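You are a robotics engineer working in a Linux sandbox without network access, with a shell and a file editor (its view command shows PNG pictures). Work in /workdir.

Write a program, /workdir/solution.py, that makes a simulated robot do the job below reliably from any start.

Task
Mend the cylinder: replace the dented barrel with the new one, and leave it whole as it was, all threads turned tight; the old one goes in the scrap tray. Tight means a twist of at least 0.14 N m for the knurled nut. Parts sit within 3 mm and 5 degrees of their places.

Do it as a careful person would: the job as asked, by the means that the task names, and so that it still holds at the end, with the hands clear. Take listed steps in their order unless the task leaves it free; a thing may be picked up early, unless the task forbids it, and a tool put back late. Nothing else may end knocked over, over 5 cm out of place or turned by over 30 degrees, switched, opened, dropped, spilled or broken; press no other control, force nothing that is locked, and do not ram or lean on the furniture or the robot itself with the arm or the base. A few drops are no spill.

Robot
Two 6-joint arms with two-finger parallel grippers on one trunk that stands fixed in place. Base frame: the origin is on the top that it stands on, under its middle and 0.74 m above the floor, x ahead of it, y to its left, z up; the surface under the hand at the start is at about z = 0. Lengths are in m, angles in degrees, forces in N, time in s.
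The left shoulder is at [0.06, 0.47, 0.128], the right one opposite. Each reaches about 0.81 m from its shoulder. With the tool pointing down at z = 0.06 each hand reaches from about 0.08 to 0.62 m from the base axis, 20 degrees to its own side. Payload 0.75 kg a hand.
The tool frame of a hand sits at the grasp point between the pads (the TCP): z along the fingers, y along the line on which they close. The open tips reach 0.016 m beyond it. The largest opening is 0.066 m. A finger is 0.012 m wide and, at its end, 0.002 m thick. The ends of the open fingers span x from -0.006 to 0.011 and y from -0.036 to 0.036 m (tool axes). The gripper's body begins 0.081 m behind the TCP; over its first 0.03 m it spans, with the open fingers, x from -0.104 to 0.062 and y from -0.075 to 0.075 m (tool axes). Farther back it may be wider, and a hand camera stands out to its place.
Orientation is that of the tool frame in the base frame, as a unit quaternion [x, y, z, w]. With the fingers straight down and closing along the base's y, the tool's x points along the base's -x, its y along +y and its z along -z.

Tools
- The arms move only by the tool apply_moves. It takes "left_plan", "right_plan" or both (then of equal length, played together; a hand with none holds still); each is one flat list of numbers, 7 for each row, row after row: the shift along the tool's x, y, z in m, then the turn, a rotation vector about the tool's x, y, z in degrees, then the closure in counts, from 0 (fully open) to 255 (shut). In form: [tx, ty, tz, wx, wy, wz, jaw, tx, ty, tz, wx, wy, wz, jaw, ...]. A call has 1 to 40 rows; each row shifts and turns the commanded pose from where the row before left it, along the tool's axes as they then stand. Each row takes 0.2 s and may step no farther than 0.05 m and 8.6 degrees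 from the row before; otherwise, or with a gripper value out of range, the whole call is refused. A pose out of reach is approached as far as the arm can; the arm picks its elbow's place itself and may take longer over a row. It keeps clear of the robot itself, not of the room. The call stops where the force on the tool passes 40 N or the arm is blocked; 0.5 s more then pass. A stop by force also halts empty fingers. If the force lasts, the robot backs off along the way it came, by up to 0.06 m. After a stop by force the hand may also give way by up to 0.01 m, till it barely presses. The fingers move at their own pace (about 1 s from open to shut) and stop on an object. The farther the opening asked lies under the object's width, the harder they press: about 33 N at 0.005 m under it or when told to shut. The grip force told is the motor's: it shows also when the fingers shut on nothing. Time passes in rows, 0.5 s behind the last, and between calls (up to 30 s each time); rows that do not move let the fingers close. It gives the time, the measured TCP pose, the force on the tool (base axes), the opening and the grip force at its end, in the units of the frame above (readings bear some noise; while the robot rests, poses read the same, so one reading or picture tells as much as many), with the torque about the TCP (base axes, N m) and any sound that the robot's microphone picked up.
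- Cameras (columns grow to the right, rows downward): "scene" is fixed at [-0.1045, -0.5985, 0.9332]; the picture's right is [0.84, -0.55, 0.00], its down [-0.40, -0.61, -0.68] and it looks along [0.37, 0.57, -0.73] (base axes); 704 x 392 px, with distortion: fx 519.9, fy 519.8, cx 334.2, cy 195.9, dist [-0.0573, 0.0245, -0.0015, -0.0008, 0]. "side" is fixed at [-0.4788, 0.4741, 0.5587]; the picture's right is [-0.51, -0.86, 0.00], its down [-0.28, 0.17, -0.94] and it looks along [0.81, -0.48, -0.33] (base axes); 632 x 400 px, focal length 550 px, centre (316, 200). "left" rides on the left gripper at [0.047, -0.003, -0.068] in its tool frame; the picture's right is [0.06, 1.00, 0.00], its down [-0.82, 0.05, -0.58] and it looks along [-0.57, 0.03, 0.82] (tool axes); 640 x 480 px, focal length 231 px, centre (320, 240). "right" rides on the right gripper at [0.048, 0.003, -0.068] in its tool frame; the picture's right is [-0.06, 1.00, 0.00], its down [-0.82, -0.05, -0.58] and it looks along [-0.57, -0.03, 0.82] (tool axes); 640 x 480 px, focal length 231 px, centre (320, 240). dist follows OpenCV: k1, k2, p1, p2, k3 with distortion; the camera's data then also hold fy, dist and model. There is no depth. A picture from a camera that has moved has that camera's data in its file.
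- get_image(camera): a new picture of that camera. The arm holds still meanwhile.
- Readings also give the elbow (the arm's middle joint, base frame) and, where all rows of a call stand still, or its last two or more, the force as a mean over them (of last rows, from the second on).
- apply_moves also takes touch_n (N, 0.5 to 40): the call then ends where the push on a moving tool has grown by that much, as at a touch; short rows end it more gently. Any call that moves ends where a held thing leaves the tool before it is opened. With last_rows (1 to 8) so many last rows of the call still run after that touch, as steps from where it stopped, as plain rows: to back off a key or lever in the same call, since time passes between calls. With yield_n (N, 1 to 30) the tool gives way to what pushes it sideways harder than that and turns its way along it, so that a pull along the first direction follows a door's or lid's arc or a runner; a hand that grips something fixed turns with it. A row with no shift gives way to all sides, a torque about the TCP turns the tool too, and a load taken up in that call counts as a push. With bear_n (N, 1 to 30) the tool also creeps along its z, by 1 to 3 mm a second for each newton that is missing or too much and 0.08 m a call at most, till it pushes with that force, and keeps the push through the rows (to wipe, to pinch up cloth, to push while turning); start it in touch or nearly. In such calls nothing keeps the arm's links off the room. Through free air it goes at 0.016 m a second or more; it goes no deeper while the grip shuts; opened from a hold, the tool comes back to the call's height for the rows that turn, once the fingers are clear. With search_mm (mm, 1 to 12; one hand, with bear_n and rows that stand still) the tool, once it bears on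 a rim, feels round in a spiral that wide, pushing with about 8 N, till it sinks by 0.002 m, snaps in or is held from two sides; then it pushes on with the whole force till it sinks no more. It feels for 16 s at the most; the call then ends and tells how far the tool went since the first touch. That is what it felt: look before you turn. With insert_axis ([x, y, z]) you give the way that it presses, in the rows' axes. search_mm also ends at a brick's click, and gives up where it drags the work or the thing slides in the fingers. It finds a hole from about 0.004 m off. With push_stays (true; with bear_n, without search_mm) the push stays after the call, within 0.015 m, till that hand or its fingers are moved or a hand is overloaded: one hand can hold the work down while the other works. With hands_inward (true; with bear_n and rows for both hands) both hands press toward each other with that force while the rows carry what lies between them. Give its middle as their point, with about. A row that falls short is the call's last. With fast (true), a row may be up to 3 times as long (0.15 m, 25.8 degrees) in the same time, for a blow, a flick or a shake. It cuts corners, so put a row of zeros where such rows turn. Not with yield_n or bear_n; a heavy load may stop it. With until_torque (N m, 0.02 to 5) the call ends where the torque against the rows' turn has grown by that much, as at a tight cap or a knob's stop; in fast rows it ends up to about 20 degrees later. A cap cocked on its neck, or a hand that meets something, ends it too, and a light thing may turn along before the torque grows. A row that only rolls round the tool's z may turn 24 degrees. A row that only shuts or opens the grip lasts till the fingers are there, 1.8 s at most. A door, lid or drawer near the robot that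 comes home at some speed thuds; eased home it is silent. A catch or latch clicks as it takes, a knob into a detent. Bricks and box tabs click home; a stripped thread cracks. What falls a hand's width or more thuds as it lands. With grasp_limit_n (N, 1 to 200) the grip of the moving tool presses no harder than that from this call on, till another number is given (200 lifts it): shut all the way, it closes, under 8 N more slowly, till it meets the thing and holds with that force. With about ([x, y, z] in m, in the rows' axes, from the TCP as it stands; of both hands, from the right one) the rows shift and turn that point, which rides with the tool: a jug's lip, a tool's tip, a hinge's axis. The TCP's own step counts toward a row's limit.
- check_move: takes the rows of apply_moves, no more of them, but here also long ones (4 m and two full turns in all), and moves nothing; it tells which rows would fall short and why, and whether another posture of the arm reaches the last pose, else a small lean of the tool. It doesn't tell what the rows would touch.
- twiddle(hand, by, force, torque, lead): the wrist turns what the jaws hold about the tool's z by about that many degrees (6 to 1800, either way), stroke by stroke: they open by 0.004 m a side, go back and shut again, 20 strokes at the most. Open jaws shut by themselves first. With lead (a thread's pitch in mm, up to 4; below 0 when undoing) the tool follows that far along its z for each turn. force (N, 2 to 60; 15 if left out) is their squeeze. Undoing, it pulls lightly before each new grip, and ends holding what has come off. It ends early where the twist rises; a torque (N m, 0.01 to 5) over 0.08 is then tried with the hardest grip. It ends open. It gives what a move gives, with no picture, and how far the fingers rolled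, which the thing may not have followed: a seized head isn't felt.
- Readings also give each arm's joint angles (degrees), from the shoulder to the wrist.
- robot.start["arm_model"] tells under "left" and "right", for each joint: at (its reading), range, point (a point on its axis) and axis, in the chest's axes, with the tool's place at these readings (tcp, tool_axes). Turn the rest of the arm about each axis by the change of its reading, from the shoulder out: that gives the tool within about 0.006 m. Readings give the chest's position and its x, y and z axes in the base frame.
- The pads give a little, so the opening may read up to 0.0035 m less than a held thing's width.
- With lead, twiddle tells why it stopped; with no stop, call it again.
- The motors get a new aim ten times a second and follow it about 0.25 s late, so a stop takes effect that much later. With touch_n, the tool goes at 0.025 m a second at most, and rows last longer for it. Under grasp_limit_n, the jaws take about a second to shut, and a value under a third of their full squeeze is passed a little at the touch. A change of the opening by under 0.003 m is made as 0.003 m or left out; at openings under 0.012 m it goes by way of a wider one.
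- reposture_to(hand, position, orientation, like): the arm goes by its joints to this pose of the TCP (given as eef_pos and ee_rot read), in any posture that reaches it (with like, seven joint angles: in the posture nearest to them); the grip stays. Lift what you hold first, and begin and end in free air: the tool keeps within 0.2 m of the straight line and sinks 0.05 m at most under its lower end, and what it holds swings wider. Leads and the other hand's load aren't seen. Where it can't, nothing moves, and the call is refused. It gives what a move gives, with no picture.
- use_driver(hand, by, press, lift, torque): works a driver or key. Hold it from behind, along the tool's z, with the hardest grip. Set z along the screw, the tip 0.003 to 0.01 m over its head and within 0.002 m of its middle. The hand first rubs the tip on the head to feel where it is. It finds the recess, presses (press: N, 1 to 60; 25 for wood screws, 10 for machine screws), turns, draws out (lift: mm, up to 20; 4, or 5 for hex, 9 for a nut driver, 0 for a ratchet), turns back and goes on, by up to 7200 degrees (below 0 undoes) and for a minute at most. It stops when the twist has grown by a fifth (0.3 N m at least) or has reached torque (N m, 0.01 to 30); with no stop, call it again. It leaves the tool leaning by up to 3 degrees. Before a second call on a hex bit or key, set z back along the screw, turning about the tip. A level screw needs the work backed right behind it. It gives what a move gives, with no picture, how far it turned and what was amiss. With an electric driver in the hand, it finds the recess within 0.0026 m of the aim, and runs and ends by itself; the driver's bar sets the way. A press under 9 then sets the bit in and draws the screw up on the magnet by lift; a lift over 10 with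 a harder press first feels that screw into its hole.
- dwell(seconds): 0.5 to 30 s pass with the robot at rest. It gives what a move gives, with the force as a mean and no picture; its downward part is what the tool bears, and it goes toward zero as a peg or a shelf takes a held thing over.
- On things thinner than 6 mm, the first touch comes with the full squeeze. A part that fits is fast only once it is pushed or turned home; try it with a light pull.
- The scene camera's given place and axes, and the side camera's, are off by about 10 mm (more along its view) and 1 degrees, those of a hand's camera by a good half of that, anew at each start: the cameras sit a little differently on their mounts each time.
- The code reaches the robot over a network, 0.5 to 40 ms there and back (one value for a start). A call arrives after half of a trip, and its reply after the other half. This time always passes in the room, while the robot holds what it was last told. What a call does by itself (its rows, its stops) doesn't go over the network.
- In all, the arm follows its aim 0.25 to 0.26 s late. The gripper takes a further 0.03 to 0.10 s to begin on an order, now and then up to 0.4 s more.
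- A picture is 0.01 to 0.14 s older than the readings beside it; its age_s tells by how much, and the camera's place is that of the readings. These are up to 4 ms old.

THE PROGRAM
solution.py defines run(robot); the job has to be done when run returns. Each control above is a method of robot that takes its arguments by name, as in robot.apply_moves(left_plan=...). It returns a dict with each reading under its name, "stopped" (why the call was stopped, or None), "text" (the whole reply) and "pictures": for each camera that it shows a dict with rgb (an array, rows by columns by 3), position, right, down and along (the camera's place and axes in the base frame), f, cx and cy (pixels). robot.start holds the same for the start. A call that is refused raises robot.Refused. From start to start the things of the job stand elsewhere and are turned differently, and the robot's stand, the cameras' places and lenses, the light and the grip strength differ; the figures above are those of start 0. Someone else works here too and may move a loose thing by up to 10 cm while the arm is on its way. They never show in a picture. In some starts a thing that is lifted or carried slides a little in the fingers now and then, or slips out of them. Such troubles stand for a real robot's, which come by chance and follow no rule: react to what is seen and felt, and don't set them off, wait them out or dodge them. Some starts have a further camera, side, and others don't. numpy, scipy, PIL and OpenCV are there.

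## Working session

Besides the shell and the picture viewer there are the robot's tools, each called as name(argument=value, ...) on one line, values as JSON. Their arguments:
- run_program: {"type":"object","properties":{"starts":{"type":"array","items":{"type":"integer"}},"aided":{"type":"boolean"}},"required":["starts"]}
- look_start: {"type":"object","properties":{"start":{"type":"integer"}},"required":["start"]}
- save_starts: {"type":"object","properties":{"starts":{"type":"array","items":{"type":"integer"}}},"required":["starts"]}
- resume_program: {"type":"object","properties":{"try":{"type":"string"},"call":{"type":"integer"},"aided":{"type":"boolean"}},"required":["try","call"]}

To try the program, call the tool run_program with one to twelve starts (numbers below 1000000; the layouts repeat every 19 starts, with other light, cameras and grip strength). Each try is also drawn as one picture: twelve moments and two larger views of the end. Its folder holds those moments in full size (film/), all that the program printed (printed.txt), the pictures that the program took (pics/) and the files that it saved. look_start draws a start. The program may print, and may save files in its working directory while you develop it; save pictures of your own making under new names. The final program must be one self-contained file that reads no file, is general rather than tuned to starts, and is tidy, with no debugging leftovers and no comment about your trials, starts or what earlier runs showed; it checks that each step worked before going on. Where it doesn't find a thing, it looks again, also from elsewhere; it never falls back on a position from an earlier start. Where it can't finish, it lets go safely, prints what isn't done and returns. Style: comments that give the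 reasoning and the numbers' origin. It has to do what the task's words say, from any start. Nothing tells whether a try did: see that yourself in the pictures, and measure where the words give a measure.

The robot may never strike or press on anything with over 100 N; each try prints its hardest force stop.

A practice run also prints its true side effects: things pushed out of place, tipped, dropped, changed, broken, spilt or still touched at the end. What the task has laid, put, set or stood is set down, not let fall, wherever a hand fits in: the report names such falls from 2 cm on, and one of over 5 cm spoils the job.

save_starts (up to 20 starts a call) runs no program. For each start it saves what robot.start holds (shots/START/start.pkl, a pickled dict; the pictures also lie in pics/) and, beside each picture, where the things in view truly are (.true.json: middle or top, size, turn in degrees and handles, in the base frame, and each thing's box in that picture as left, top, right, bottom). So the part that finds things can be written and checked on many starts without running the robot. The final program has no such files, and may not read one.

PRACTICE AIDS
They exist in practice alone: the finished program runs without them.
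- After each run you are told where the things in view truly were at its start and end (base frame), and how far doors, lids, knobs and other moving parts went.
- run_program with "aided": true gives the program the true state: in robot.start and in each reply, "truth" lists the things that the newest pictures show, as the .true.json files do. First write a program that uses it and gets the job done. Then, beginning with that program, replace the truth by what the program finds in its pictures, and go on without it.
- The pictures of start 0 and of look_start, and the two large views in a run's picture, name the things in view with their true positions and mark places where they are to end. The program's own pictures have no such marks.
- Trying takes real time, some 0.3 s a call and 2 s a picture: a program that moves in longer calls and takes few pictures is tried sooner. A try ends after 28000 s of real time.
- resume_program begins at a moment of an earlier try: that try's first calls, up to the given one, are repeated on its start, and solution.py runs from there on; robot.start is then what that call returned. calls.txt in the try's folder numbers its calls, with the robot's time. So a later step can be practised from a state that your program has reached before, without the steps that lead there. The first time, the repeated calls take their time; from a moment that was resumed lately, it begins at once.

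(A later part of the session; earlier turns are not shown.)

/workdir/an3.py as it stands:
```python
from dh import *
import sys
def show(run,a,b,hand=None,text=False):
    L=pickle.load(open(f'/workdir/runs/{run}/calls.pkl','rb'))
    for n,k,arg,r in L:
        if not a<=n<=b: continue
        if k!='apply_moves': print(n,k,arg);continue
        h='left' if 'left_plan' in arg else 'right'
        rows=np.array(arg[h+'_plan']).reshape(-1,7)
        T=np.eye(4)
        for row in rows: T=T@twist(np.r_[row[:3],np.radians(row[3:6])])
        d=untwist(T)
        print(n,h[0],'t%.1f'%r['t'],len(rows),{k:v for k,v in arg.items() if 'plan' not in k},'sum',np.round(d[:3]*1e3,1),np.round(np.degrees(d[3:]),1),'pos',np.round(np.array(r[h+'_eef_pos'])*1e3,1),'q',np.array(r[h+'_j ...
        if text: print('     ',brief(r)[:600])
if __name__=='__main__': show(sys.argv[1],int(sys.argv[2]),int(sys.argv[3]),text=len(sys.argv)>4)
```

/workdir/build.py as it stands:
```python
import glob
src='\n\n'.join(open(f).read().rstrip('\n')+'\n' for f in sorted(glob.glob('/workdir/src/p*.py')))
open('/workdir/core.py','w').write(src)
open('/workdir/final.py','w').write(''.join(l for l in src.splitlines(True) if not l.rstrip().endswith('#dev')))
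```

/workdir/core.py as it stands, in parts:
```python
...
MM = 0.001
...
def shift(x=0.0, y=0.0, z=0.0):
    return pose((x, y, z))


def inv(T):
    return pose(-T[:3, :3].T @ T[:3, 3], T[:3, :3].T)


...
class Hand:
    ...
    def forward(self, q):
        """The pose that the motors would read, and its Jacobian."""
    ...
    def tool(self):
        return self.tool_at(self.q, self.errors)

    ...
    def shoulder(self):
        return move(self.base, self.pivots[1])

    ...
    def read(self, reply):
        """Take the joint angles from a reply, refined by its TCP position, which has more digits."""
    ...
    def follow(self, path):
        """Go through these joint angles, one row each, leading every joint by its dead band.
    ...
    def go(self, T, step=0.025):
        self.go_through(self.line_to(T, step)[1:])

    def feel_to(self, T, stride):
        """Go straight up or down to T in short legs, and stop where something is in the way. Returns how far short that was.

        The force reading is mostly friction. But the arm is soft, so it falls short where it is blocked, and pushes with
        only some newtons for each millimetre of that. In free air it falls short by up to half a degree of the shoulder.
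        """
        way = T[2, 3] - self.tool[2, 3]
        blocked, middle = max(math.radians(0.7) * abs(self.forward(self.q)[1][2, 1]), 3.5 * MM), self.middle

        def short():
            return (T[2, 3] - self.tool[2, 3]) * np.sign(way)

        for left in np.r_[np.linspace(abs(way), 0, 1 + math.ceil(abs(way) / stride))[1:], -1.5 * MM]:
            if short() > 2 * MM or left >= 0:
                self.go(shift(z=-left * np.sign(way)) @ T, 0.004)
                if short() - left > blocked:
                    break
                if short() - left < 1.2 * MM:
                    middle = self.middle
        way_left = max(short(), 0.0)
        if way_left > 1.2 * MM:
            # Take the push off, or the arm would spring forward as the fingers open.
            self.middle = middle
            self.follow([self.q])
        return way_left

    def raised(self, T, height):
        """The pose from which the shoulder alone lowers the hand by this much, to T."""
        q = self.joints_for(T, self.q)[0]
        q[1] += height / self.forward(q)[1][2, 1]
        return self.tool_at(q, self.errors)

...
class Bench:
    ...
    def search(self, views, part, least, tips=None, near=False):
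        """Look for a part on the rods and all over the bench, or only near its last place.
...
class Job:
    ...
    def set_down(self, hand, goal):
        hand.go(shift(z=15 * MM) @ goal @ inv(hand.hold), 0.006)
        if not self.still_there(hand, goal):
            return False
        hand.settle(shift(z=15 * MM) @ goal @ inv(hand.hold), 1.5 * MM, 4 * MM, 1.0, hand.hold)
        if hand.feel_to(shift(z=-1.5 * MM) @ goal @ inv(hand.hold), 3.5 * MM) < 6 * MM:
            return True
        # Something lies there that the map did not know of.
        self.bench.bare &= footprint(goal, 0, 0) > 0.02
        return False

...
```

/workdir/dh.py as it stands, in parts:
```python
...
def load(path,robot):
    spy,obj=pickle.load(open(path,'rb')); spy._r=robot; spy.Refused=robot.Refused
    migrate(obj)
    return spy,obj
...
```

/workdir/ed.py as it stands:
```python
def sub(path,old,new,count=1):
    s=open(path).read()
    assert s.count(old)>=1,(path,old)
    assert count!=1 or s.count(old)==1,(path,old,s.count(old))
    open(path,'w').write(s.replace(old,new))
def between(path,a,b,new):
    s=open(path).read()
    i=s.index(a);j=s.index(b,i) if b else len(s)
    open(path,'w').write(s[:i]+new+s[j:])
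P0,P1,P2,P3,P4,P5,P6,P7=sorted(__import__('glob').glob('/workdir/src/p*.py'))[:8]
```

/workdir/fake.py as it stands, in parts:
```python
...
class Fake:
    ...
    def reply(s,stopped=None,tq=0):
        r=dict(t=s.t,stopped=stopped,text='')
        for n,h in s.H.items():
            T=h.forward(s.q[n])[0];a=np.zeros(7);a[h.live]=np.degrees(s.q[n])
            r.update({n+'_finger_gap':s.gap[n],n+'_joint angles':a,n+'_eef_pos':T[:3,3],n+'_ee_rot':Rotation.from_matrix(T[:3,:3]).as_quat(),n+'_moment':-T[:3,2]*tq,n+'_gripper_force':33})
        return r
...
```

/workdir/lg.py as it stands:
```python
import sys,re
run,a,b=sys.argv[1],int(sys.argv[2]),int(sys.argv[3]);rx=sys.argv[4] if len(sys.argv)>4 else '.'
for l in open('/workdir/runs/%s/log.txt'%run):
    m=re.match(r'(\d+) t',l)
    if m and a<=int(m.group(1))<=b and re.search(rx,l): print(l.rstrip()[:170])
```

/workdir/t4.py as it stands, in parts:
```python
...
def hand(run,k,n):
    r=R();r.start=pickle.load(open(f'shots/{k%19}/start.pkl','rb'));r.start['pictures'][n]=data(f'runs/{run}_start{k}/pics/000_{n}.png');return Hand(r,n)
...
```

run_program(starts=[100,101,102,103,104,105,106,107,108,109,110,111], aided=true)

```text
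start 100: the program ran to its end; ended at 1259 s after 715 calls; force stops 0; side effects: none; picture: runs/034_start100/film.png
truly, at the start (base frame, m): new barrel middle [0.374, 0.068, 0.035], turned 3.0 degrees; end cover middle [0.235, 0.125, 0.149], turned -90.0 degrees; knurled nut middle [0.212, 0.148, 0.17], turned -90.0 degrees; knurled nut middle [0.258, 0.148, 0.17], turned -90.0 degrees; knurled nut middle [0.212, 0.102, 0.17], turned -90.0 degrees; knurled nut middle [0.258, 0.102, 0.17], turned -90.0 degrees; dented barrel middle [0.235, 0.125, 0.105], turned -90.0 degrees; scrap tray top [0.139, -0.159, 0.004], turned -87.0 degrees; blue parts tray middle [0.255, 0.445, 0.008], turned -90.0 degrees; leaflet middle [0.587, 0.13, 0.133], turned -91.0 degrees
truly, at the end (base frame, m): new barrel middle [0.235, 0.125, 0.105], turned -37.0 degrees; end cover middle [0.235, 0.125, 0.148], turned -90.0 degrees; knurled nut middle [0.212, 0.148, 0.17], turned -33.0 degrees; knurled nut middle [0.258, 0.148, 0.17], turned -19.0 degrees; knurled nut middle [0.212, 0.102, 0.17], turned 14.0 degrees; knurled nut middle [0.258, 0.102, 0.17], turned 29.0 degrees; dented barrel middle [0.142, -0.163, 0.039], turned -27.0 degrees; scrap tray top [0.139, -0.159, 0.004], turned -87.0 degrees; blue parts tray middle [0.259, 0.445, 0.008], turned -90.0 degrees

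start 101: the program ran to its end; ended at 1342 s after 773 calls; force stops 0; side effects: none; picture: runs/034_start101/film.png
truly, at the start (base frame, m): new barrel middle [0.045, 0.178, 0.035], turned -60.0 degrees; end cover middle [0.235, 0.125, 0.149], turned -90.0 degrees; knurled nut middle [0.212, 0.148, 0.17], turned -90.0 degrees; knurled nut middle [0.258, 0.148, 0.17], turned -90.0 degrees; knurled nut middle [0.212, 0.102, 0.17], turned -90.0 degrees; knurled nut middle [0.258, 0.102, 0.17], turned -90.0 degrees; dented barrel middle [0.235, 0.125, 0.105], turned -90.0 degrees; scrap tray top [0.174, -0.162, 0.004], turned -94.0 degrees; leaflet middle [0.503, 0.181, 0.133], turned -107.0 degrees; blue parts tray middle [0.255, 0.445, 0.008], turned -90.0 degrees
truly, at the end (base frame, m): new barrel middle [0.235, 0.125, 0.105], turned -68.0 degrees; end cover middle [0.235, 0.126, 0.148], turned -90.0 degrees; knurled nut middle [0.212, 0.148, 0.17], turned -24.0 degrees; knurled nut middle [0.258, 0.148, 0.17], turned 36.0 degrees; knurled nut middle [0.212, 0.102, 0.17], turned -9.0 degrees; knurled nut middle [0.258, 0.102, 0.17], turned 32.0 degrees; dented barrel middle [0.172, -0.165, 0.039], turned -99.0 degrees; scrap tray top [0.174, -0.162, 0.004], turned -94.0 degrees; blue parts tray middle [0.257, 0.445, 0.008], turned -90.0 degrees; leaflet middle [0.503, 0.181, 0.133], turned -107.0 degrees

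start 102: the program ran to its end; ended at 1522 s after 901 calls; force stops 0; side effects: none; picture: runs/034_start102/film.png
truly, at the start (base frame, m): new barrel middle [0.133, 0.096, 0.035], turned 112.0 degrees; end cover middle [0.235, 0.025, 0.149], turned -90.0 degrees; knurled nut middle [0.212, 0.048, 0.17], turned -90.0 degrees; knurled nut middle [0.258, 0.048, 0.17], turned -90.0 degrees; knurled nut middle [0.212, 0.002, 0.17], turned -90.0 degrees; knurled nut middle [0.258, 0.002, 0.17], turned -90.0 degrees; dented barrel middle [0.235, 0.025, 0.105], turned -90.0 degrees; scrap tray top [0.25, -0.25, 0.004], turned -77.0 degrees; scrap tray middle [0.25, -0.25, 0.018], turned -77.0 degrees; blue parts tray middle [0.255, 0.345, 0.008], turned -90.0 degrees; leaflet middle [0.595, 0.106, 0.133], turned -99.0 degrees
truly, at the end (base frame, m): new barrel middle [0.236, 0.025, 0.105], turned 157.0 degrees; end cover middle [0.235, 0.025, 0.148], turned -90.0 degrees; knurled nut middle [0.212, 0.048, 0.17], turned 17.0 degrees; knurled nut middle [0.258, 0.048, 0.17], turned 17.0 degrees; knurled nut middle [0.212, 0.002, 0.17], turned 7.0 degrees; knurled nut middle [0.258, 0.002, 0.17], turned 16.0 degrees; dented barrel middle [0.251, -0.25, 0.039], turned -131.0 degrees; scrap tray top [0.251, -0.249, 0.004], turned -77.0 degrees; blue parts tray middle [0.255, 0.345, 0.008], turned -90.0 degrees; scrap tray middle [0.251, -0.249, 0.018], turned -77.0 degrees
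367 stopped in row 7 (left hand): the held thing left the tool; the commanded pose is now the measured one; looking again

start 103: the program ran to its end; ended at 1305 s after 752 calls; force stops 0; side effects: none; picture: runs/034_start103/film.png
truly, at the start (base frame, m): new barrel middle [0.176, 0.126, 0.035], turned 127.0 degrees; end cover middle [0.185, -0.025, 0.149], turned -90.0 degrees; knurled nut middle [0.162, -0.002, 0.17], turned -90.0 degrees; knurled nut middle [0.208, -0.002, 0.17], turned -90.0 degrees; knurled nut middle [0.162, -0.048, 0.17], turned -90.0 degrees; knurled nut middle [0.208, -0.048, 0.17], turned -90.0 degrees; dented barrel middle [0.185, -0.025, 0.105], turned -90.0 degrees; scrap tray top [0.23, -0.218, 0.004], turned -111.0 degrees; leaflet middle [0.479, -0.15, 0.133], turned -88.0 degrees; scrap tray middle [0.23, -0.218, 0.018], turned -111.0 degrees; blue parts tray middle [0.205, 0.295, 0.008], turned -90.0 degrees
truly, at the end (base frame, m): new barrel middle [0.185, -0.025, 0.105], turned 108.0 degrees; end cover middle [0.185, -0.025, 0.148], turned -90.0 degrees; knurled nut middle [0.162, -0.002, 0.17], turned 11.0 degrees; knurled nut middle [0.208, -0.002, 0.17], turned 10.0 degrees; knurled nut middle [0.162, -0.048, 0.17], turned -31.0 degrees; knurled nut middle [0.208, -0.048, 0.17], turned 14.0 degrees; dented barrel middle [0.233, -0.214, 0.039], turned -126.0 degrees; scrap tray top [0.231, -0.217, 0.004], turned -111.0 degrees; blue parts tray middle [0.205, 0.295, 0.008], turned -90.0 degrees; scrap tray middle [0.231, -0.217, 0.018], turned -111.0 degrees; leaflet middle [0.479, -0.15, 0.133], turned -88.0 degrees

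start 104: the program ran to its end; ended at 1335 s after 764 calls; force stops 0; side effects: none; picture: runs/034_start104/film.png
truly, at the start (base frame, m): new barrel middle [0.322, 0.047, 0.035], turned -112.0 degrees; end cover middle [0.235, 0.125, 0.149], turned -90.0 degrees; knurled nut middle [0.212, 0.148, 0.17], turned -90.0 degrees; knurled nut middle [0.258, 0.148, 0.17], turned -90.0 degrees; knurled nut middle [0.212, 0.102, 0.17], turned -90.0 degrees; knurled nut middle [0.258, 0.102, 0.17], turned -90.0 degrees; dented barrel middle [0.235, 0.125, 0.105], turned -90.0 degrees; scrap tray top [0.162, -0.163, 0.004], turned -82.0 degrees; leaflet middle [0.504, 0.21, 0.133], turned -88.0 degrees; blue parts tray middle [0.255, 0.445, 0.008], turned -90.0 degrees
truly, at the end (base frame, m): new barrel middle [0.235, 0.125, 0.105], turned -124.0 degrees; end cover middle [0.236, 0.125, 0.148], turned -90.0 degrees; knurled nut middle [0.212, 0.148, 0.17], turned 24.0 degrees; knurled nut middle [0.258, 0.148, 0.17], turned 44.0 degrees; knurled nut middle [0.212, 0.102, 0.17], turned 13.0 degrees; knurled nut middle [0.258, 0.102, 0.17], turned 57.0 degrees; dented barrel middle [0.168, -0.166, 0.039], turned -107.0 degrees; scrap tray top [0.162, -0.163, 0.004], turned -82.0 degrees; blue parts tray middle [0.256, 0.445, 0.008], turned -90.0 degrees; leaflet middle [0.504, 0.21, 0.133], turned -88.0 degrees

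start 105: the program ran to its end; ended at 1325 s after 741 calls; force stops 0; side effects: none; picture: runs/034_start105/film.png
truly, at the start (base frame, m): new barrel middle [0.327, 0.123, 0.035], turned -169.0 degrees; end cover middle [0.235, 0.025, 0.149], turned -90.0 degrees; knurled nut middle [0.212, 0.048, 0.17], turned -90.0 degrees; knurled nut middle [0.258, 0.048, 0.17], turned -90.0 degrees; knurled nut middle [0.212, 0.002, 0.17], turned -90.0 degrees; knurled nut middle [0.258, 0.002, 0.17], turned -90.0 degrees; dented barrel middle [0.235, 0.025, 0.105], turned -90.0 degrees; scrap tray top [0.154, -0.158, 0.004], turned -110.0 degrees; scrap tray middle [0.154, -0.158, 0.018], turned -110.0 degrees; blue parts tray middle [0.255, 0.345, 0.008], turned -90.0 degrees; leaflet middle [0.589, 0.135, 0.133], turned -91.0 degrees
truly, at the end (base frame, m): new barrel middle [0.235, 0.025, 0.105], turned 164.0 degrees; end cover middle [0.236, 0.025, 0.148], turned -90.0 degrees; knurled nut middle [0.212, 0.048, 0.17], turned -28.0 degrees; knurled nut middle [0.258, 0.048, 0.17], turned 41.0 degrees; knurled nut middle [0.212, 0.002, 0.17], turned -56.0 degrees; knurled nut middle [0.258, 0.002, 0.17], turned 31.0 degrees; dented barrel middle [0.155, -0.157, 0.039], turned -115.0 degrees; scrap tray top [0.154, -0.158, 0.004], turned -110.0 degrees; blue parts tray middle [0.256, 0.345, 0.008], turned -90.0 degrees

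start 106: the program ran to its end; ended at 1487 s after 914 calls; force stops 0; side effects: none; picture: runs/034_start106/film.png
truly, at the start (base frame, m): new barrel middle [0.33, 0.117, 0.035], turned -7.0 degrees; end cover middle [0.235, 0.025, 0.149], turned -90.0 degrees; knurled nut middle [0.212, 0.048, 0.17], turned -90.0 degrees; knurled nut middle [0.258, 0.048, 0.17], turned -90.0 degrees; knurled nut middle [0.212, 0.002, 0.17], turned -90.0 degrees; knurled nut middle [0.258, 0.002, 0.17], turned -90.0 degrees; dented barrel middle [0.235, 0.025, 0.105], turned -90.0 degrees; scrap tray top [0.275, -0.236, 0.004], turned -59.0 degrees; scrap tray middle [0.275, -0.236, 0.018], turned -59.0 degrees; leaflet middle [0.556, 0.068, 0.133], turned -89.0 degrees; blue parts tray middle [0.255, 0.345, 0.008], turned -90.0 degrees
truly, at the end (base frame, m): new barrel middle [0.235, 0.025, 0.105], turned -28.0 degrees; end cover middle [0.235, 0.025, 0.148], turned -90.0 degrees; knurled nut middle [0.212, 0.048, 0.17], turned 0.0 degrees; knurled nut middle [0.258, 0.048, 0.17], turned 58.0 degrees; knurled nut middle [0.212, 0.002, 0.17], turned -65.0 degrees; knurled nut middle [0.258, 0.002, 0.17], turned -33.0 degrees; dented barrel middle [0.277, -0.235, 0.039], turned -131.0 degrees; scrap tray top [0.275, -0.236, 0.004], turned -59.0 degrees; blue parts tray middle [0.257, 0.344, 0.008], turned -90.0 degrees; scrap tray middle [0.275, -0.236, 0.018], turned -59.0 degrees
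586 the nut 2 is not where it was; looking again

start 107: the program ran to its end; ended at 1395 s after 768 calls; force stops 0; side effects: none; picture: runs/034_start107/film.png
truly, at the start (base frame, m): new barrel middle [0.333, 0.11, 0.035], turned -66.0 degrees; end cover middle [0.235, 0.125, 0.149], turned -90.0 degrees; knurled nut middle [0.212, 0.148, 0.17], turned -90.0 degrees; knurled nut middle [0.258, 0.148, 0.17], turned -90.0 degrees; knurled nut middle [0.212, 0.102, 0.17], turned -90.0 degrees; knurled nut middle [0.258, 0.102, 0.17], turned -90.0 degrees; dented barrel middle [0.235, 0.125, 0.105], turned -90.0 degrees; scrap tray top [0.225, -0.17, 0.004], turned -97.0 degrees; leaflet middle [0.552, 0.024, 0.133], turned -80.0 degrees; blue parts tray middle [0.255, 0.445, 0.008], turned -90.0 degrees; scrap tray middle [0.225, -0.17, 0.018], turned -97.0 degrees
truly, at the end (base frame, m): new barrel middle [0.235, 0.125, 0.105], turned -107.0 degrees; end cover middle [0.236, 0.124, 0.148], turned -90.0 degrees; knurled nut middle [0.212, 0.148, 0.17], turned -1.0 degrees; knurled nut middle [0.258, 0.148, 0.17], turned 43.0 degrees; knurled nut middle [0.212, 0.102, 0.17], turned 24.0 degrees; knurled nut middle [0.258, 0.102, 0.17], turned 44.0 degrees; dented barrel middle [0.226, -0.169, 0.039], turned -76.0 degrees; scrap tray top [0.225, -0.17, 0.004], turned -97.0 degrees; blue parts tray middle [0.255, 0.445, 0.008], turned -90.0 degrees; scrap tray middle [0.225, -0.17, 0.018], turned -97.0 degrees
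234 stopped in row 6 (left hand): the held thing left the tool; the commanded pose is now the measured one; looking again
328 the new barrel is not where it was; looking again

start 108: the program ran to its end; ended at 1280 s after 760 calls; force stops 0; side effects: none; picture: runs/034_start108/film.png
truly, at the start (base frame, m): new barrel middle [0.089, 0.168, 0.035], turned 77.0 degrees; end cover middle [0.235, 0.075, 0.149], turned -90.0 degrees; knurled nut middle [0.212, 0.098, 0.17], turned -90.0 degrees; knurled nut middle [0.258, 0.098, 0.17], turned -90.0 degrees; knurled nut middle [0.212, 0.052, 0.17], turned -90.0 degrees; knurled nut middle [0.258, 0.052, 0.17], turned -90.0 degrees; dented barrel middle [0.235, 0.075, 0.105], turned -90.0 degrees; scrap tray top [0.136, -0.129, 0.004], turned -90.0 degrees; leaflet middle [0.516, 0.134, 0.133], turned -89.0 degrees; blue parts tray middle [0.255, 0.395, 0.008], turned -90.0 degrees
truly, at the end (base frame, m): new barrel middle [0.235, 0.075, 0.105], turned 104.0 degrees; end cover middle [0.235, 0.075, 0.148], turned -90.0 degrees; knurled nut middle [0.212, 0.098, 0.17], turned 40.0 degrees; knurled nut middle [0.258, 0.098, 0.17], turned -22.0 degrees; knurled nut middle [0.212, 0.052, 0.17], turned 43.0 degrees; knurled nut middle [0.258, 0.052, 0.17], turned 33.0 degrees; dented barrel middle [0.142, -0.134, 0.039], turned -111.0 degrees; scrap tray top [0.136, -0.129, 0.004], turned -90.0 degrees; blue parts tray middle [0.257, 0.394, 0.008], turned -90.0 degrees

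start 109: the program ran to its end; ended at 1288 s after 728 calls; force stops 0; side effects: none; picture: runs/034_start109/film.png
truly, at the start (base frame, m): new barrel middle [0.097, 0.154, 0.035], turned -128.0 degrees; end cover middle [0.235, 0.125, 0.149], turned -90.0 degrees; knurled nut middle [0.212, 0.148, 0.17], turned -90.0 degrees; knurled nut middle [0.258, 0.148, 0.17], turned -90.0 degrees; knurled nut middle [0.212, 0.102, 0.17], turned -90.0 degrees; knurled nut middle [0.258, 0.102, 0.17], turned -90.0 degrees; dented barrel middle [0.235, 0.125, 0.105], turned -90.0 degrees; scrap tray top [0.163, -0.111, 0.004], turned -89.0 degrees; blue parts tray middle [0.255, 0.445, 0.008], turned -90.0 degrees; leaflet middle [0.505, 0.07, 0.133], turned -88.0 degrees
truly, at the end (base frame, m): new barrel middle [0.235, 0.125, 0.105], turned -77.0 degrees; end cover middle [0.235, 0.124, 0.148], turned -90.0 degrees; knurled nut middle [0.212, 0.148, 0.17], turned 76.0 degrees; knurled nut middle [0.258, 0.148, 0.17], turned -22.0 degrees; knurled nut middle [0.212, 0.102, 0.17], turned 24.0 degrees; knurled nut middle [0.258, 0.102, 0.17], turned 6.0 degrees; dented barrel middle [0.162, -0.114, 0.039], turned -116.0 degrees; scrap tray top [0.163, -0.111, 0.004], turned -89.0 degrees; blue parts tray middle [0.257, 0.445, 0.008], turned -90.0 degrees

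start 110: the program ran to its end; ended at 1354 s after 761 calls; force stops 2, the hardest at 48 N; side effects: none; picture: runs/034_start110/film.png
truly, at the start (base frame, m): new barrel middle [0.299, -0.003, 0.035], turned -100.0 degrees; end cover middle [0.165, 0.075, 0.149], turned 90.0 degrees; knurled nut middle [0.188, 0.052, 0.17], turned 90.0 degrees; knurled nut middle [0.142, 0.052, 0.17], turned 90.0 degrees; knurled nut middle [0.188, 0.098, 0.17], turned 90.0 degrees; knurled nut middle [0.142, 0.098, 0.17], turned 90.0 degrees; dented barrel middle [0.165, 0.075, 0.105], turned 90.0 degrees; scrap tray top [0.265, 0.226, 0.004], turned 126.0 degrees; scrap tray middle [0.265, 0.226, 0.018], turned 126.0 degrees; blue parts tray middle [0.145, -0.245, 0.008], turned 90.0 degrees
truly, at the end (base frame, m): new barrel middle [0.165, 0.075, 0.105], turned -127.0 degrees; end cover middle [0.165, 0.076, 0.148], turned 90.0 degrees; knurled nut middle [0.188, 0.052, 0.17], turned -137.0 degrees; knurled nut middle [0.142, 0.052, 0.17], turned -166.0 degrees; knurled nut middle [0.188, 0.098, 0.17], turned -159.0 degrees; knurled nut middle [0.142, 0.098, 0.17], turned 131.0 degrees; dented barrel middle [0.263, 0.224, 0.039], turned 130.0 degrees; scrap tray top [0.265, 0.225, 0.004], turned 126.0 degrees; scrap tray middle [0.265, 0.225, 0.018], turned 126.0 degrees; blue parts tray middle [0.145, -0.245, 0.008], turned 90.0 degrees
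83 stopped in row 1 (left hand): the force on the tool passed its limit at 46 N (the readings are from after the stop); the commanded pose is now the measured one; looking again
153 stopped in row 1 (left hand): the force on the tool passed its limit at 48 N (the readings are from after the stop); the commanded pose is now the measured one; looking again

start 111: the program ran to its end; ended at 1285 s after 716 calls; force stops 0; side effects: none; picture: runs/034_start111/film.png
truly, at the start (base frame, m): new barrel middle [0.277, 0.306, 0.035], turned -84.0 degrees; end cover middle [0.235, 0.125, 0.149], turned -90.0 degrees; knurled nut middle [0.212, 0.148, 0.17], turned -90.0 degrees; knurled nut middle [0.258, 0.148, 0.17], turned -90.0 degrees; knurled nut middle [0.212, 0.102, 0.17], turned -90.0 degrees; knurled nut middle [0.258, 0.102, 0.17], turned -90.0 degrees; dented barrel middle [0.235, 0.125, 0.105], turned -90.0 degrees; scrap tray top [0.162, -0.131, 0.004], turned -104.0 degrees; blue parts tray middle [0.255, 0.445, 0.008], turned -90.0 degrees; leaflet middle [0.558, 0.046, 0.133], turned -100.0 degrees
truly, at the end (base frame, m): new barrel middle [0.235, 0.125, 0.105], turned -138.0 degrees; end cover middle [0.235, 0.125, 0.148], turned -90.0 degrees; knurled nut middle [0.212, 0.148, 0.17], turned 26.0 degrees; knurled nut middle [0.258, 0.148, 0.17], turned 58.0 degrees; knurled nut middle [0.212, 0.102, 0.17], turned 12.0 degrees; knurled nut middle [0.258, 0.102, 0.17], turned -29.0 degrees; dented barrel middle [0.17, -0.13, 0.039], turned -101.0 degrees; scrap tray top [0.162, -0.131, 0.004], turned -104.0 degrees; blue parts tray middle [0.256, 0.445, 0.008], turned -90.0 degrees
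```

```bash
cd /workdir && python3 lg.py 034_start110 60 84; python3 an3.py 034_start110 76 86 | cut -c1-200; python3 an3.py 034_start110 148 156 | cut -c1-200; python3 - <<'EOF'
import pickle
for n,k,a,r in pickle.load(open('/workdir/runs/034_start110/calls.pkl','rb')):
    if n in (81,82,151,152): print(n,a if k!='get_image' else '',r['text'][:900],'\n')
EOF
```

```text
61 t151     stroke -168 -0.00 gap 0.0204
67 t160   felt 0.3 3 off [-0.1  0.2 -0.3]
69 t161    hold 0.95 [-1.1 -0.1 -0.2|-0.1 0.4 0.0] 0.0208
69 t161    locate left True 0.73 [0.1 -0.4 0.5|0.2 -0.0 0.1]
69 t161  taken 0.0208 33.4
69 t161  PUT nut 1 to one side
73 t168    hold 0.88 [0.1 0.0 -0.2|-0.1 0.0 0.0] 0.0208
73 t168    locate left True 0.87 [0.2 -0.4 -0.1|0.1 0.0 0.0]
75 t171    hold 0.84 [0.0 -0.0 -0.0|-0.0 0.0 0.0] 0.0208
81 t177   felt 0.8 6 off [ 0.8 -2.   0.8]
83 t178 SAY stopped in row 1 (left hand): the force on the tool passed its limit at 46 N (the readings are from after the stop); the commanded pose is now the measured on
83 t178  RECOVER 0.0288
76 l t172.0 2 {} sum [-0.4  0.5  3.5] [-0.1 -0.3  0.2] pos [120.7 292.   28.3] q [ 72.3 -19.6 152.2  -1.4  44.   10. ] F [0.9, -0.8, 2.3] 
77 l t172.9 2 {} sum [0.2 0.2 3.1] [ 0.3  0.  -0.2] pos [119.7 291.1  24.6] q [ 72.2 -18.9 152.5  -0.8  42.9   9.4] F [-1.1, -0.6, 3.8] 
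78 l t173.8 2 {} sum [0.3 0.7 2.9] [-0.2 -0.  -0.3] pos [120.5 291.9  22.1] q [ 71.8 -18.5 152.9  -0.8  42.    9.1] F [-0.9, -1.3, 2.9] 
79 l t174.7 2 {} sum [ 0.4 -1.   3.1] [-0.   0.   0.3] pos [119.6 291.9  18.8] q [ 72.  -17.8 153.2  -0.8  41.2   9.3] F [0.6, -2.0, 2.4] 
80 l t175.7 2 {} sum [0.1 0.4 3.1] [-0. -0. -0.] pos [120.2 291.   18.2] q [ 72.  -17.6 153.3  -0.8  40.6   9.4] F [-0.3, 6.2, 21.3] 
81 l t176.6 2 {} sum [ 0.3 -0.2  2.7] [-0.   0.1  0.1] pos [120.9 289.7  16.6] q [ 71.9 -17.3 153.5  -0.9  39.6   9.3] F [-3.5, 4.8, 24.0] 
82 l t177.4 2 {} sum [0. 0. 0.] [0. 0. 0.] pos [116.9 287.5  16.8] q [ 73.  -17.4 153.5  -0.4  39.3  10.7] F [2.8, 3.5, 5.1] stopped in row 1 (left hand): 
83 reposture_to {'hand': 'left', 'position': [0.11710830905073644, 0.2838955319798856, 0.018031215527021915], 'like': [73.47389163631092, -17.503280552383817, 0.0, 153.40881414310996, -0.7035385528329
84 l t179.1 2 {} sum [0. 0. 0.] [0. 0. 0.] pos [116.8 285.9  16.8] q [ 73.5 -17.4 153.5  -1.   38.8  12. ] F [1.2, 0.5, 1.5] 
85 l t180.4 4 {} sum [ -7.1  -1.8 -24.8] [ 0.1 -1.7 -0.2] pos [117.3 285.   36.5] q [ 73.5 -21.5 151.7  -1.   44.3  12. ] F [1.2, -0.2, -5.1] 
86 l t182.6 8 {} sum [ -16.2   -0.6 -173.3] [-0.  -0.1 -0.1] pos [117.3 285.8 209.7] q [ 73.6 -35.7 125.3  -0.8  84.8  11.4] F [-0.3, 0.0, -3.3] 
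148 l t320.5 2 {} sum [-0.4 -0.3  3.1] [-0.  -0.1  0.1] pos [213.9 370.5  22.3] q [ 32.9 -15.  149.8  -0.1  48.  -15.5] F [0.2, -1.2, 3.5] 
149 l t321.4 2 {} sum [-0.2 -0.3  3. ] [-0.   0.1 -0.3] pos [214.  370.4  18.7] q [ 33.  -14.3 150.1  -0.1  47.  -14.9] F [1.2, 0.0, 2.4] 
150 l t322.4 2 {} sum [0.1 0.7 2.8] [0.1 0.1 0. ] pos [214.  370.4  18.6] q [ 32.8 -14.3 150.1   0.1  46.9 -15.3] F [-5.7, 2.2, 18.1] 
151 l t323.3 2 {} sum [-0.2 -0.3  3. ] [-0.1  0.2  0.1] pos [214.3 370.1  16.9] q [ 32.9 -13.8 150.1   0.   46.4 -15.2] F [-5.9, 2.0, 23.5] 
152 l t324.0 2 {} sum [0. 0. 0.] [0. 0. 0.] pos [211.8 367.4  16.4] q [ 33.6 -13.7 150.2   0.6  46.4 -14.6] F [5.7, 3.5, 2.6] stopped in row 1 (left hand): 
153 reposture_to {'hand': 'left', 'position': [0.21471381648575427, 0.36467828057702395, 0.017938123688943985], 'like': [33.798643904793344, -13.686395200189885, 0.0, 149.8338293446715, 0.591408712707
154 l t325.9 2 {} sum [0. 0. 0.] [0. 0. 0.] pos [210.8 365.8  16.7] q [ 34.  -13.7 150.2   0.9  46.4 -14.1] F [-8.3, 1.7, 8.0] 
155 l t327.2 4 {} sum [ -2.9  -1.  -25.5] [-0.2 -1.3 -0.5] pos [211.6 365.3  36.9] q [ 34.2 -17.6 148.3   0.5  51.9 -13.6] F [-0.7, -0.4, -4.1] 
156 l t329.4 8 {} sum [   7.8   -3.4 -174.3] [-0.2 -0.   0.1] pos [210.4 366.2 211.5] q [ 34.1 -31.9 122.5   0.5  92.1 -13.3] F [0.3, -1.4, -4.4] 
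81 {'left_plan': [0.0002877689910439074, -0.00021901819824854396, 0.002670930559206898, -0.028974155669626772, 0.07697108565577483, 0.13334046062144683, 255.0, 0.0, 0.0, 0.0, 0.0, 0.0, 0.0, 255.0]} t: 176.6
left_eef_pos: [0.1209, 0.2897, 0.0166]
left_ee_rot: [0.524, 0.851, -0.02, 0.031]
left_force: [-3.5, 4.8, 24.0]
left_moment: [0.21, 0.01, 0.09]
left_finger_gap: 0.0204
left_gripper_force: 32.9
left_joint angles: [71.9, -17.3, 0.0, 153.5, -0.9, 39.6, 9.3]
left_elbow: [0.05, 0.5009, 0.4321]
right_eef_pos: [0.2919, -0.4744, 0.3252]
right_ee_rot: [0.006, 1.0, -0.015, 0.016]
right_force: [-0.1, -0.5, 0.1]
right_moment: [0.0, -0.02, 0.03]
right_finger_gap: 0.066
right_gripper_force: 0.1
right_joint angles: [0.5, -22.2, 0.0, 93.4, -1.9, 107.0, 0.6]
right_elbow: [0.002, -0.47, 0.4279]
left joints allow a turn about the tool's z of: [180.0, -160.0]
chest position: [0.0003, -0.0002, 0.1282]
chest axes: [[1.0, 0.0, 0.0001], [0.0, 1.0, 0.0002], [-0.0001, -0.0002, 1.0]] 

82 {'left_plan': [0.0, 0.0, 0.0, 0.0, 0.0, 0.0, 128.86363636363635, 0.0, 0.0, 0.0, 0.0, 0.0, 0.0, 128.86363636363635]} t: 177.4
left_eef_pos: [0.1169, 0.2875, 0.0168]
left_ee_rot: [0.518, 0.855, -0.025, 0.032]
left_force: [2.8, 3.5, 5.1]
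left_mean force: [-7.69, 4.23, 28.87]
left_moment: [0.03, -0.11, -0.02]
left_finger_gap: 0.0296
left_gripper_force: 1.2
left_joint angles: [73.0, -17.4, 0.0, 153.5, -0.4, 39.3, 10.7]
left_elbow: [0.05, 0.5009, 0.4321]
right_eef_pos: [0.2919, -0.4744, 0.3252]
right_ee_rot: [0.006, 1.0, -0.015, 0.016]
right_force: [0.1, -0.3, -0.2]
right_mean force: [0.91, -0.48, -0.34]
right_moment: [0.01, -0.03, 0.01]
right_finger_gap: 0.066
right_gripper_force: 0.0
right_joint angles: [0.5, -22.2, 0.0, 93.4, -1.9, 107.0, 0.6]
right_elbow: [0.002, -0.47, 0.4279]
left joints allow a turn about the tool's z of: [180.0, -160.0]
chest position: [0.0003, -0.0002, 0.1282]
chest axes: [[1.0, 0.0, 0.0], [0.0, 1.0, 0.0001], [0.0, -0.0001, 1.0]]
stops so far: 1, the hardest at 46 N
stopped in row  

151 {'left_plan': [-0.00018455814165951878, -0.00032835697486099935, 0.003002794223388389, -0.14938840329210365, 0.242853252227615, 0.050023705033564105, 255.0, 0.0, 0.0, 0.0, 0.0, 0.0, 0.0, 255.0]} t: 323.3
left_eef_pos: [0.2143, 0.3701, 0.0169]
left_ee_rot: [0.406, 0.913, 0.004, -0.023]
left_force: [-5.9, 2.0, 23.5]
left_moment: [0.07, 0.18, 0.0]
left_finger_gap: 0.0208
left_gripper_force: 32.8
left_joint angles: [32.9, -13.8, 0.0, 150.1, 0.0, 46.4, -15.2]
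left_elbow: [0.0489, 0.4769, 0.434]
right_eef_pos: [0.2918, -0.4744, 0.3253]
right_ee_rot: [0.006, 1.0, -0.015, 0.016]
right_force: [0.0, 0.2, -0.4]
right_moment: [-0.02, -0.06, 0.01]
right_finger_gap: 0.066
right_gripper_force: 0.1
right_joint angles: [0.5, -22.2, 0.0, 93.4, -1.9, 107.0, 0.6]
right_elbow: [0.002, -0.47, 0.4279]
left joints allow a turn about the tool's z of: [160.0, -190.0]
chest position: [0.0003, -0.0002, 0.1282]
chest axes: [[1.0, 0.0, 0.0001], [0.0, 1.0, 0.0002], [-0.0001, -0.0002, 1.0]]
stops so far: 1, the hardest at 46 N 

152 {'left_plan': [0.0, 0.0, 0.0, 0.0, 0.0, 0.0, 128.86363636363635, 0.0, 0.0, 0.0, 0.0, 0.0, 0.0, 128.86363636363635]} t: 324.0
left_eef_pos: [0.2118, 0.3674, 0.0164]
left_ee_rot: [0.404, 0.914, 0.0, -0.026]
left_force: [5.7, 3.5, 2.6]
left_mean force: [-5.53, 2.17, 22.47]
left_moment: [-0.01, -0.26, -0.06]
left_finger_gap: 0.0304
left_gripper_force: 1.5
left_joint angles: [33.6, -13.7, 0.0, 150.2, 0.6, 46.4, -14.6]
left_elbow: [0.0489, 0.4769, 0.434]
right_eef_pos: [0.2918, -0.4744, 0.3253]
right_ee_rot: [0.006, 1.0, -0.015, 0.016]
right_force: [0.1, 0.4, -0.5]
right_mean force: [-0.33, -0.03, 0.19]
right_moment: [-0.01, 0.04, 0.04]
right_finger_gap: 0.066
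right_gripper_force: 0.0
right_joint angles: [0.5, -22.2, 0.0, 93.4, -1.9, 107.0, 0.6]
right_elbow: [0.002, -0.47, 0.4279]
left joints allow a turn about the tool's z of: [160.0, -190.0]
chest position: [0.0003, -0.0002, 0.1282]
chest axes: [[1.0, -0.0001, 0.0001], [0.0001, 1.0, 0.0001], [-0.0001, -0.0001, 1.0]]
stops so far: 2, the hardest at 48 N
st 
```

```bash
cd /workdir && cat > an6.py <<'EOF'
import pickle,re,glob,sys,numpy as np,collections
res=collections.defaultdict(list)
for d in sorted(glob.glob('runs/%s_*'%sys.argv[1])):
    C={n:(k,a,r) for n,k,a,r in pickle.load(open(d+'/calls.pkl','rb'))}
    L=open(d+'/log.txt').read().split('\n');ctx=''
    for i,l in enumerate(L):
        m=re.search(r'(TAKE|PUT) (nut|end|new|dented)\D*\d? ?(.*)',l)
        if m: ctx=m.group(1)+' '+m.group(2)+(' seat' if 'onto' in l and 'via' not in l else '');k=0
        m=re.match(r'(\d+) t\d+\s+felt ([\d.]+) (\d+)',l)
        if m:
            n,sh,c=int(m.group(1)),float(m.group(2)),int(m.group(3));k+=1
            if c<2: continue
            h='left' if 'left_plan' in C[n][1] else 'right'
            F=np.array([C[j][2][h+'_force'][2] for j in range(n-c+1,n+1)]);Z=np.array([C[j][2][h+'_eef_pos'][2] for j in range(n-c+1,n+1)])
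            s=np.sign(Z[0]-Z[-1]);F=F*s
            res[ctx+(' down' if s>0 else ' up')+(' #%d'%k if 'seat' in ctx else '')].append((max(F[j]-F[:j].min() for j in range(1,len(F))),F.max(),F[-1],sh))
for k,v in sorted(res.items()):
    v=np.array(v);print('%-28s n=%3d rise pct 10/50/90/100'%(k,len(v)),np.round(np.percentile(v[:,0],[10,50,90,100])),'Fmax',np.round(np.percentile(v[:,1],[50,90,100])),'Fend',np.round(np.percentile(v[:,2],[50,90,100])),'short',np.round(np.percentile(v[:,3],[10,50,90,100]),1))
EOF
python3 an6.py 034
```

```text
PUT dented down              n= 12 rise pct 10/50/90/100 [ 4. 10. 18. 21.] Fmax [ 8. 20. 20.] Fend [0. 2. 7.] short [1.4 1.9 2.2 2.6]
PUT end down                 n= 12 rise pct 10/50/90/100 [10. 15. 24. 30.] Fmax [15. 23. 31.] Fend [1. 5. 6.] short [1.3 1.4 2.  2.5]
PUT end seat down #1         n=  8 rise pct 10/50/90/100 [-1.  0.  1.  1.] Fmax [1. 1. 2.] Fend [-0.  1.  1.] short [0.  0.1 1.7 1.9]
PUT end seat down #2         n= 12 rise pct 10/50/90/100 [ 2.  6. 10. 11.] Fmax [6. 9. 9.] Fend [5. 9. 9.] short [0.5 1.  1.4 1.9]
PUT new down                 n=  2 rise pct 10/50/90/100 [7. 7. 8. 8.] Fmax [8. 8. 8.] Fend [-0.  1.  1.] short [1.6 1.9 2.2 2.3]
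PUT new seat down #1         n=  6 rise pct 10/50/90/100 [-1. -0.  0.  1.] Fmax [3. 4. 5.] Fend [2. 3. 4.] short [0.  0.  0.4 0.7]
PUT new seat down #2         n= 12 rise pct 10/50/90/100 [1. 2. 3. 4.] Fmax [3. 3. 4.] Fend [2. 3. 3.] short [0.  0.  0.9 1. ]
PUT new seat down #3         n= 12 rise pct 10/50/90/100 [10. 12. 12. 12.] Fmax [12. 13. 14.] Fend [ 4. 13. 13.] short [1.  1.2 1.6 1.7]
PUT nut down                 n= 47 rise pct 10/50/90/100 [11. 16. 22. 24.] Fmax [18. 23. 25.] Fend [ 4. 22. 25.] short [0.9 1.6 1.9 2.2]
PUT nut seat down #1         n=  6 rise pct 10/50/90/100 [-3.  0.  1.  1.] Fmax [2. 3. 3.] Fend [2. 3. 3.] short [0.  0.  1.2 2. ]
PUT nut seat down #2         n= 48 rise pct 10/50/90/100 [0. 1. 2. 6.] Fmax [3. 4. 4.] Fend [3. 3. 4.] short [0.  0.  1.  1.7]
PUT nut seat down #3         n=  1 rise pct 10/50/90/100 [7. 7. 7. 7.] Fmax [5. 5. 5.] Fend [4. 4. 4.] short [0. 0. 0. 0.]
PUT nut seat up #1           n=  3 rise pct 10/50/90/100 [ 7.  7.  9. 10.] Fmax [5. 5. 5.] Fend [4. 5. 5.] short [0.  0.  2.6 3.3]
TAKE dented down             n= 12 rise pct 10/50/90/100 [1. 2. 2. 3.] Fmax [4. 4. 4.] Fend [2. 4. 4.] short [0.  0.  0.4 0.5]
TAKE dented up               n= 12 rise pct 10/50/90/100 [0. 2. 4. 5.] Fmax [6. 6. 7.] Fend [5. 6. 6.] short [0.  0.1 1.5 1.7]
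TAKE end down                n= 24 rise pct 10/50/90/100 [0. 1. 2. 5.] Fmax [4. 4. 4.] Fend [3. 4. 4.] short [0.  0.2 0.9 1.5]
TAKE end up                  n= 12 rise pct 10/50/90/100 [-0.  1.  3.  4.] Fmax [7. 8. 8.] Fend [5. 7. 7.] short [0.  0.4 1.6 1.6]
TAKE new down                n= 15 rise pct 10/50/90/100 [1. 2. 3. 4.] Fmax [3. 4. 4.] Fend [3. 3. 4.] short [0.  0.  0.4 0.9]
TAKE nut down                n= 96 rise pct 10/50/90/100 [0. 1. 2. 6.] Fmax [4. 4. 7.] Fend [3. 4. 7.] short [0.  0.  0.6 1.7]
TAKE nut up                  n= 48 rise pct 10/50/90/100 [0. 1. 4. 6.] Fmax [5. 6. 6.] Fend [4. 5. 6.] short [0.  0.3 1.4 1.8]
```

```bash
cd /workdir && python3 - <<'EOF'
from ed import *
between(P3,"    def feel_to(self, T, stride):","    def raised(",'''    def feel_to(self, T, stride):
        """Go straight up or down to T in short legs, and stop where something is in the way. Returns how far short that was.

        The arm is soft, so it falls short where it is blocked; in free air it does so by up to half a degree of the shoulder.
        Near the shoulder it is stiffer and the force tells sooner: friction changes that by under 10 N from leg to leg.
        """
        way = T[2, 3] - self.tool[2, 3]
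        blocked = max(math.radians(0.7) * abs(self.forward(self.q)[1][2, 1]), 3.5 * MM)
        middle, pushes, pressing = self.middle, [], False

        def short():
            return (T[2, 3] - self.tool[2, 3]) * np.sign(way)

        for left in np.r_[np.linspace(abs(way), 0, 1 + math.ceil(abs(way) / stride))[1:], -1.5 * MM]:
            if left >= 0 or short() > 2 * MM:
                self.go(shift(z=-left * np.sign(way)) @ T, 0.004)
                pushes.append(-np.sign(way) * self.reply[self.name + "_force"][2])
                pressing = pushes[-1] > min(pushes) + 10
                if short() - left > (1.2 * MM if pressing else blocked):
                    break
                if short() - left < 1.2 * MM and not pressing:
                    middle = self.middle
        way_left = max(short(), 0.0)
        if pressing or way_left > 1.2 * MM:
            # Take the push off, or the arm would spring forward as the fingers open.
            self.middle = middle
            self.follow([self.q])
        return way_left

''')
sub(P7,"hand.feel_to(shift(z=-1.5 * MM) @ goal @ inv(hand.hold), 3.5 * MM) < 6 * MM","hand.feel_to(shift(z=-1.5 * MM) @ goal @ inv(hand.hold), 2.5 * MM) < 6 * MM")
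sub('fake.py',"n+'_gripper_force':33","n+'_gripper_force':33,n+'_force':[0,0,0]")
EOF
python3 build.py; python3 lg.py 034_start102 350 470 "TAKE|PUT|search|SAY|confirm|hold 0.[0-6]|tray"; python3 lg.py 034_start107 225 260 "TAKE|PUT|search|SAY"; python3 lg.py 034_start106 0 1000 "STEP|SAY|tighten|False [0-9]|threaded False"|cut -c1-130; grep -h "tighten" runs/034_*/log.txt | awk '{print $4}' | sort | uniq -c;  grep -c "settle False" runs/034_*/log.txt | tr '\n' ' '
```

```text
351 t628    confirm dented barrel True 0.86 [-0.3 -0.6 0.2|-0.0 -0.0 -0.0] False (0.254 -0.258 0.0050 -41)
351 t628  TAKE new barrel left turn 261 tilt 15  (0.142 0.091 -0.0016 -1)
356 t639    confirm new barrel True 0.81 [-0.3 0.3 1.3|0.0 -0.0 0.0] False (0.141 0.092 -0.0003 -1)
358 t641    confirm new barrel True 0.82 [0.2 0.1 0.5|0.0 -0.0 0.0] False (0.141 0.092 0.0002 -1)
367 t652 SAY stopped in row 7 (left hand): the held thing left the tool; the commanded pose is now the measured one; looking again
380 t681   search new barrel  0.87 (0.126 0.097 0.0233 axis 168 TIP 89) best raw 0.87
383 t697   search new barrel near 0.82 (0.126 0.097 0.0260 axis 167 TIP 89) best raw 0.82
383 t697  TAKE new barrel left turn 0 tilt 120  (0.126 0.097 0.0262 axis 167 TIP 89)
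386 t714    confirm new barrel True 0.80 [0.1 0.7 -0.4|-0.1 0.0 -0.0] False (0.126 0.097 0.0261 axis 167 TIP 90)
388 t716    confirm new barrel True 0.93 [-0.5 -0.4 0.0|-0.1 -0.0 -0.0] False (0.126 0.097 0.0266 axis 167 TIP 90)
401 t731    hold 0.69 [0.2 0.3 -0.7|-0.1 0.2 -0.2] 0.0515
401 t731  PUT new barrel onto the cylinder via
405 t736    hold 0.69 [-0.0 0.1 0.1|0.0 -0.0 0.0] 0.0515
417 t750    confirm new barrel True 0.94 [-0.5 -4.3 -0.4|-0.0 -0.0 -0.0] False (0.357 0.219 0.0273 axis -89 TIP 90)
417 t750  TAKE new barrel left turn 0 tilt 45  (0.357 0.219 0.0273 axis -89 TIP 90)
421 t761    confirm new barrel True 0.87 [2.3 -0.2 1.1|0.6 0.0 0.0] False (0.356 0.218 0.0250 axis -90 TIP 90)
423 t762    confirm new barrel True 0.88 [-0.2 -0.1 0.0|-0.2 -0.0 0.0] False (0.356 0.218 0.0253 axis -90 TIP 89)
436 t777  PUT new barrel onto the cylinder via
450 t796    confirm new barrel True 0.84 [-1.2 -0.5 -0.1|0.0 0.0 -0.0] False (0.355 0.187 -0.0001 -115)
450 t796  TAKE new barrel left turn 69 tilt 10  (0.355 0.187 -0.0001 -115)
454 t803    confirm new barrel True 0.78 [1.7 -0.2 0.2|-0.0 -0.0 -0.0] False (0.354 0.185 0.0001 -115)
456 t805    confirm new barrel True 0.81 [0.0 0.2 0.2|0.0 0.0 -0.0] False (0.354 0.185 0.0003 -115)
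465 t816  PUT new barrel onto the cylinder
231 t489  PUT nut 4 to one side
234 t495 SAY stopped in row 6 (left hand): the held thing left the tool; the commanded pose is now the measured one; looking again
247 t523   search nut 4  0.82 (0.200 0.265 -0.0009 -1) best raw 0.82
251 t532   search nut 4 near 0.62 (0.200 0.265 -0.0006 -1) best raw 0.62
251 t532  TAKE end cover left turn 270 tilt 0  (0.245 0.126 0.1400 -1)
26 t60 STEP 0 nut 1 to one side
86 t181 STEP 1 nut 2 to one side
146 t297 STEP 2 nut 3 to one side
205 t409 STEP 3 nut 4 to one side
263 t525 STEP 4 end cover to one side
297 t567 STEP 5 dented barrel into the scrap tray
337 t623 STEP 6 new barrel onto the cylinder
388 t682 STEP 7 end cover onto the cylinder
421 t718    settle False 12 [0.9 -0.5 1.8|0.2 0.4 0.0]
434 t730    settle False 12 [-0.2 -0.7 1.3|0.1 0.0 0.3]
448 t742 STEP 8 nut 1 onto the cylinder
482 t782    settle False 12 [0.8 0.1 1.2|-0.0 0.5 -0.1]
531 t827    settle False 12 [1.2 -0.1 1.6|0.0 0.5 -0.2]
576 t928   tighten True [0.02 0.07 0.09 0.07 0.15 0.12 0.14 0.17 0.21 0.19 0.1 ] 0.0204 33.1
579 t931 STEP 9 nut 2 onto the cylinder
586 t941    confirm nut 2 False 0.15
586 t941 SAY the nut 2 is not where it was; looking again
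698 t1132   tighten True [-0.   -0.03 -0.02 -0.    0.01 -0.03  0.04  0.07  0.07  0.03  0.06  0.09  0.04  0.09  0.06  0.04  0.06  0
701 t1134 STEP 10 nut 3 onto the cylinder
791 t1281   tighten True [ 0.15  0.08  0.11 -0.03  0.09  0.13  0.13  0.18  0.19  0.22  0.05] 0.0204 33.6
794 t1283 STEP 11 nut 4 onto the cylinder
830 t1324   threaded False 14 [-0.4 -0.3 7.7|-0.3 0.3 -0.0]
899 t1449   tighten True [0.04 0.07 0.05 0.03 0.06 0.12 0.16 0.15 0.21 0.29 0.02] 0.0204 32.8
913 t1482 STEP 12 dented barrel into the scrap tray
      1 False
     48 True
runs/034_start100/log.txt:0 runs/034_start101/log.txt:0 runs/034_start102/log.txt:0 runs/034_start103/log.txt:1 runs/034_start104/log.txt:0 runs/034_start105/log.txt:0 runs/034_start106/log.txt:4 runs/034_start107/log.txt:0 runs/034_start108/log.txt:2 runs/034_start109/log.txt:0 runs/034_start110/log.txt:0 runs/034_start111/log.txt:0 
```

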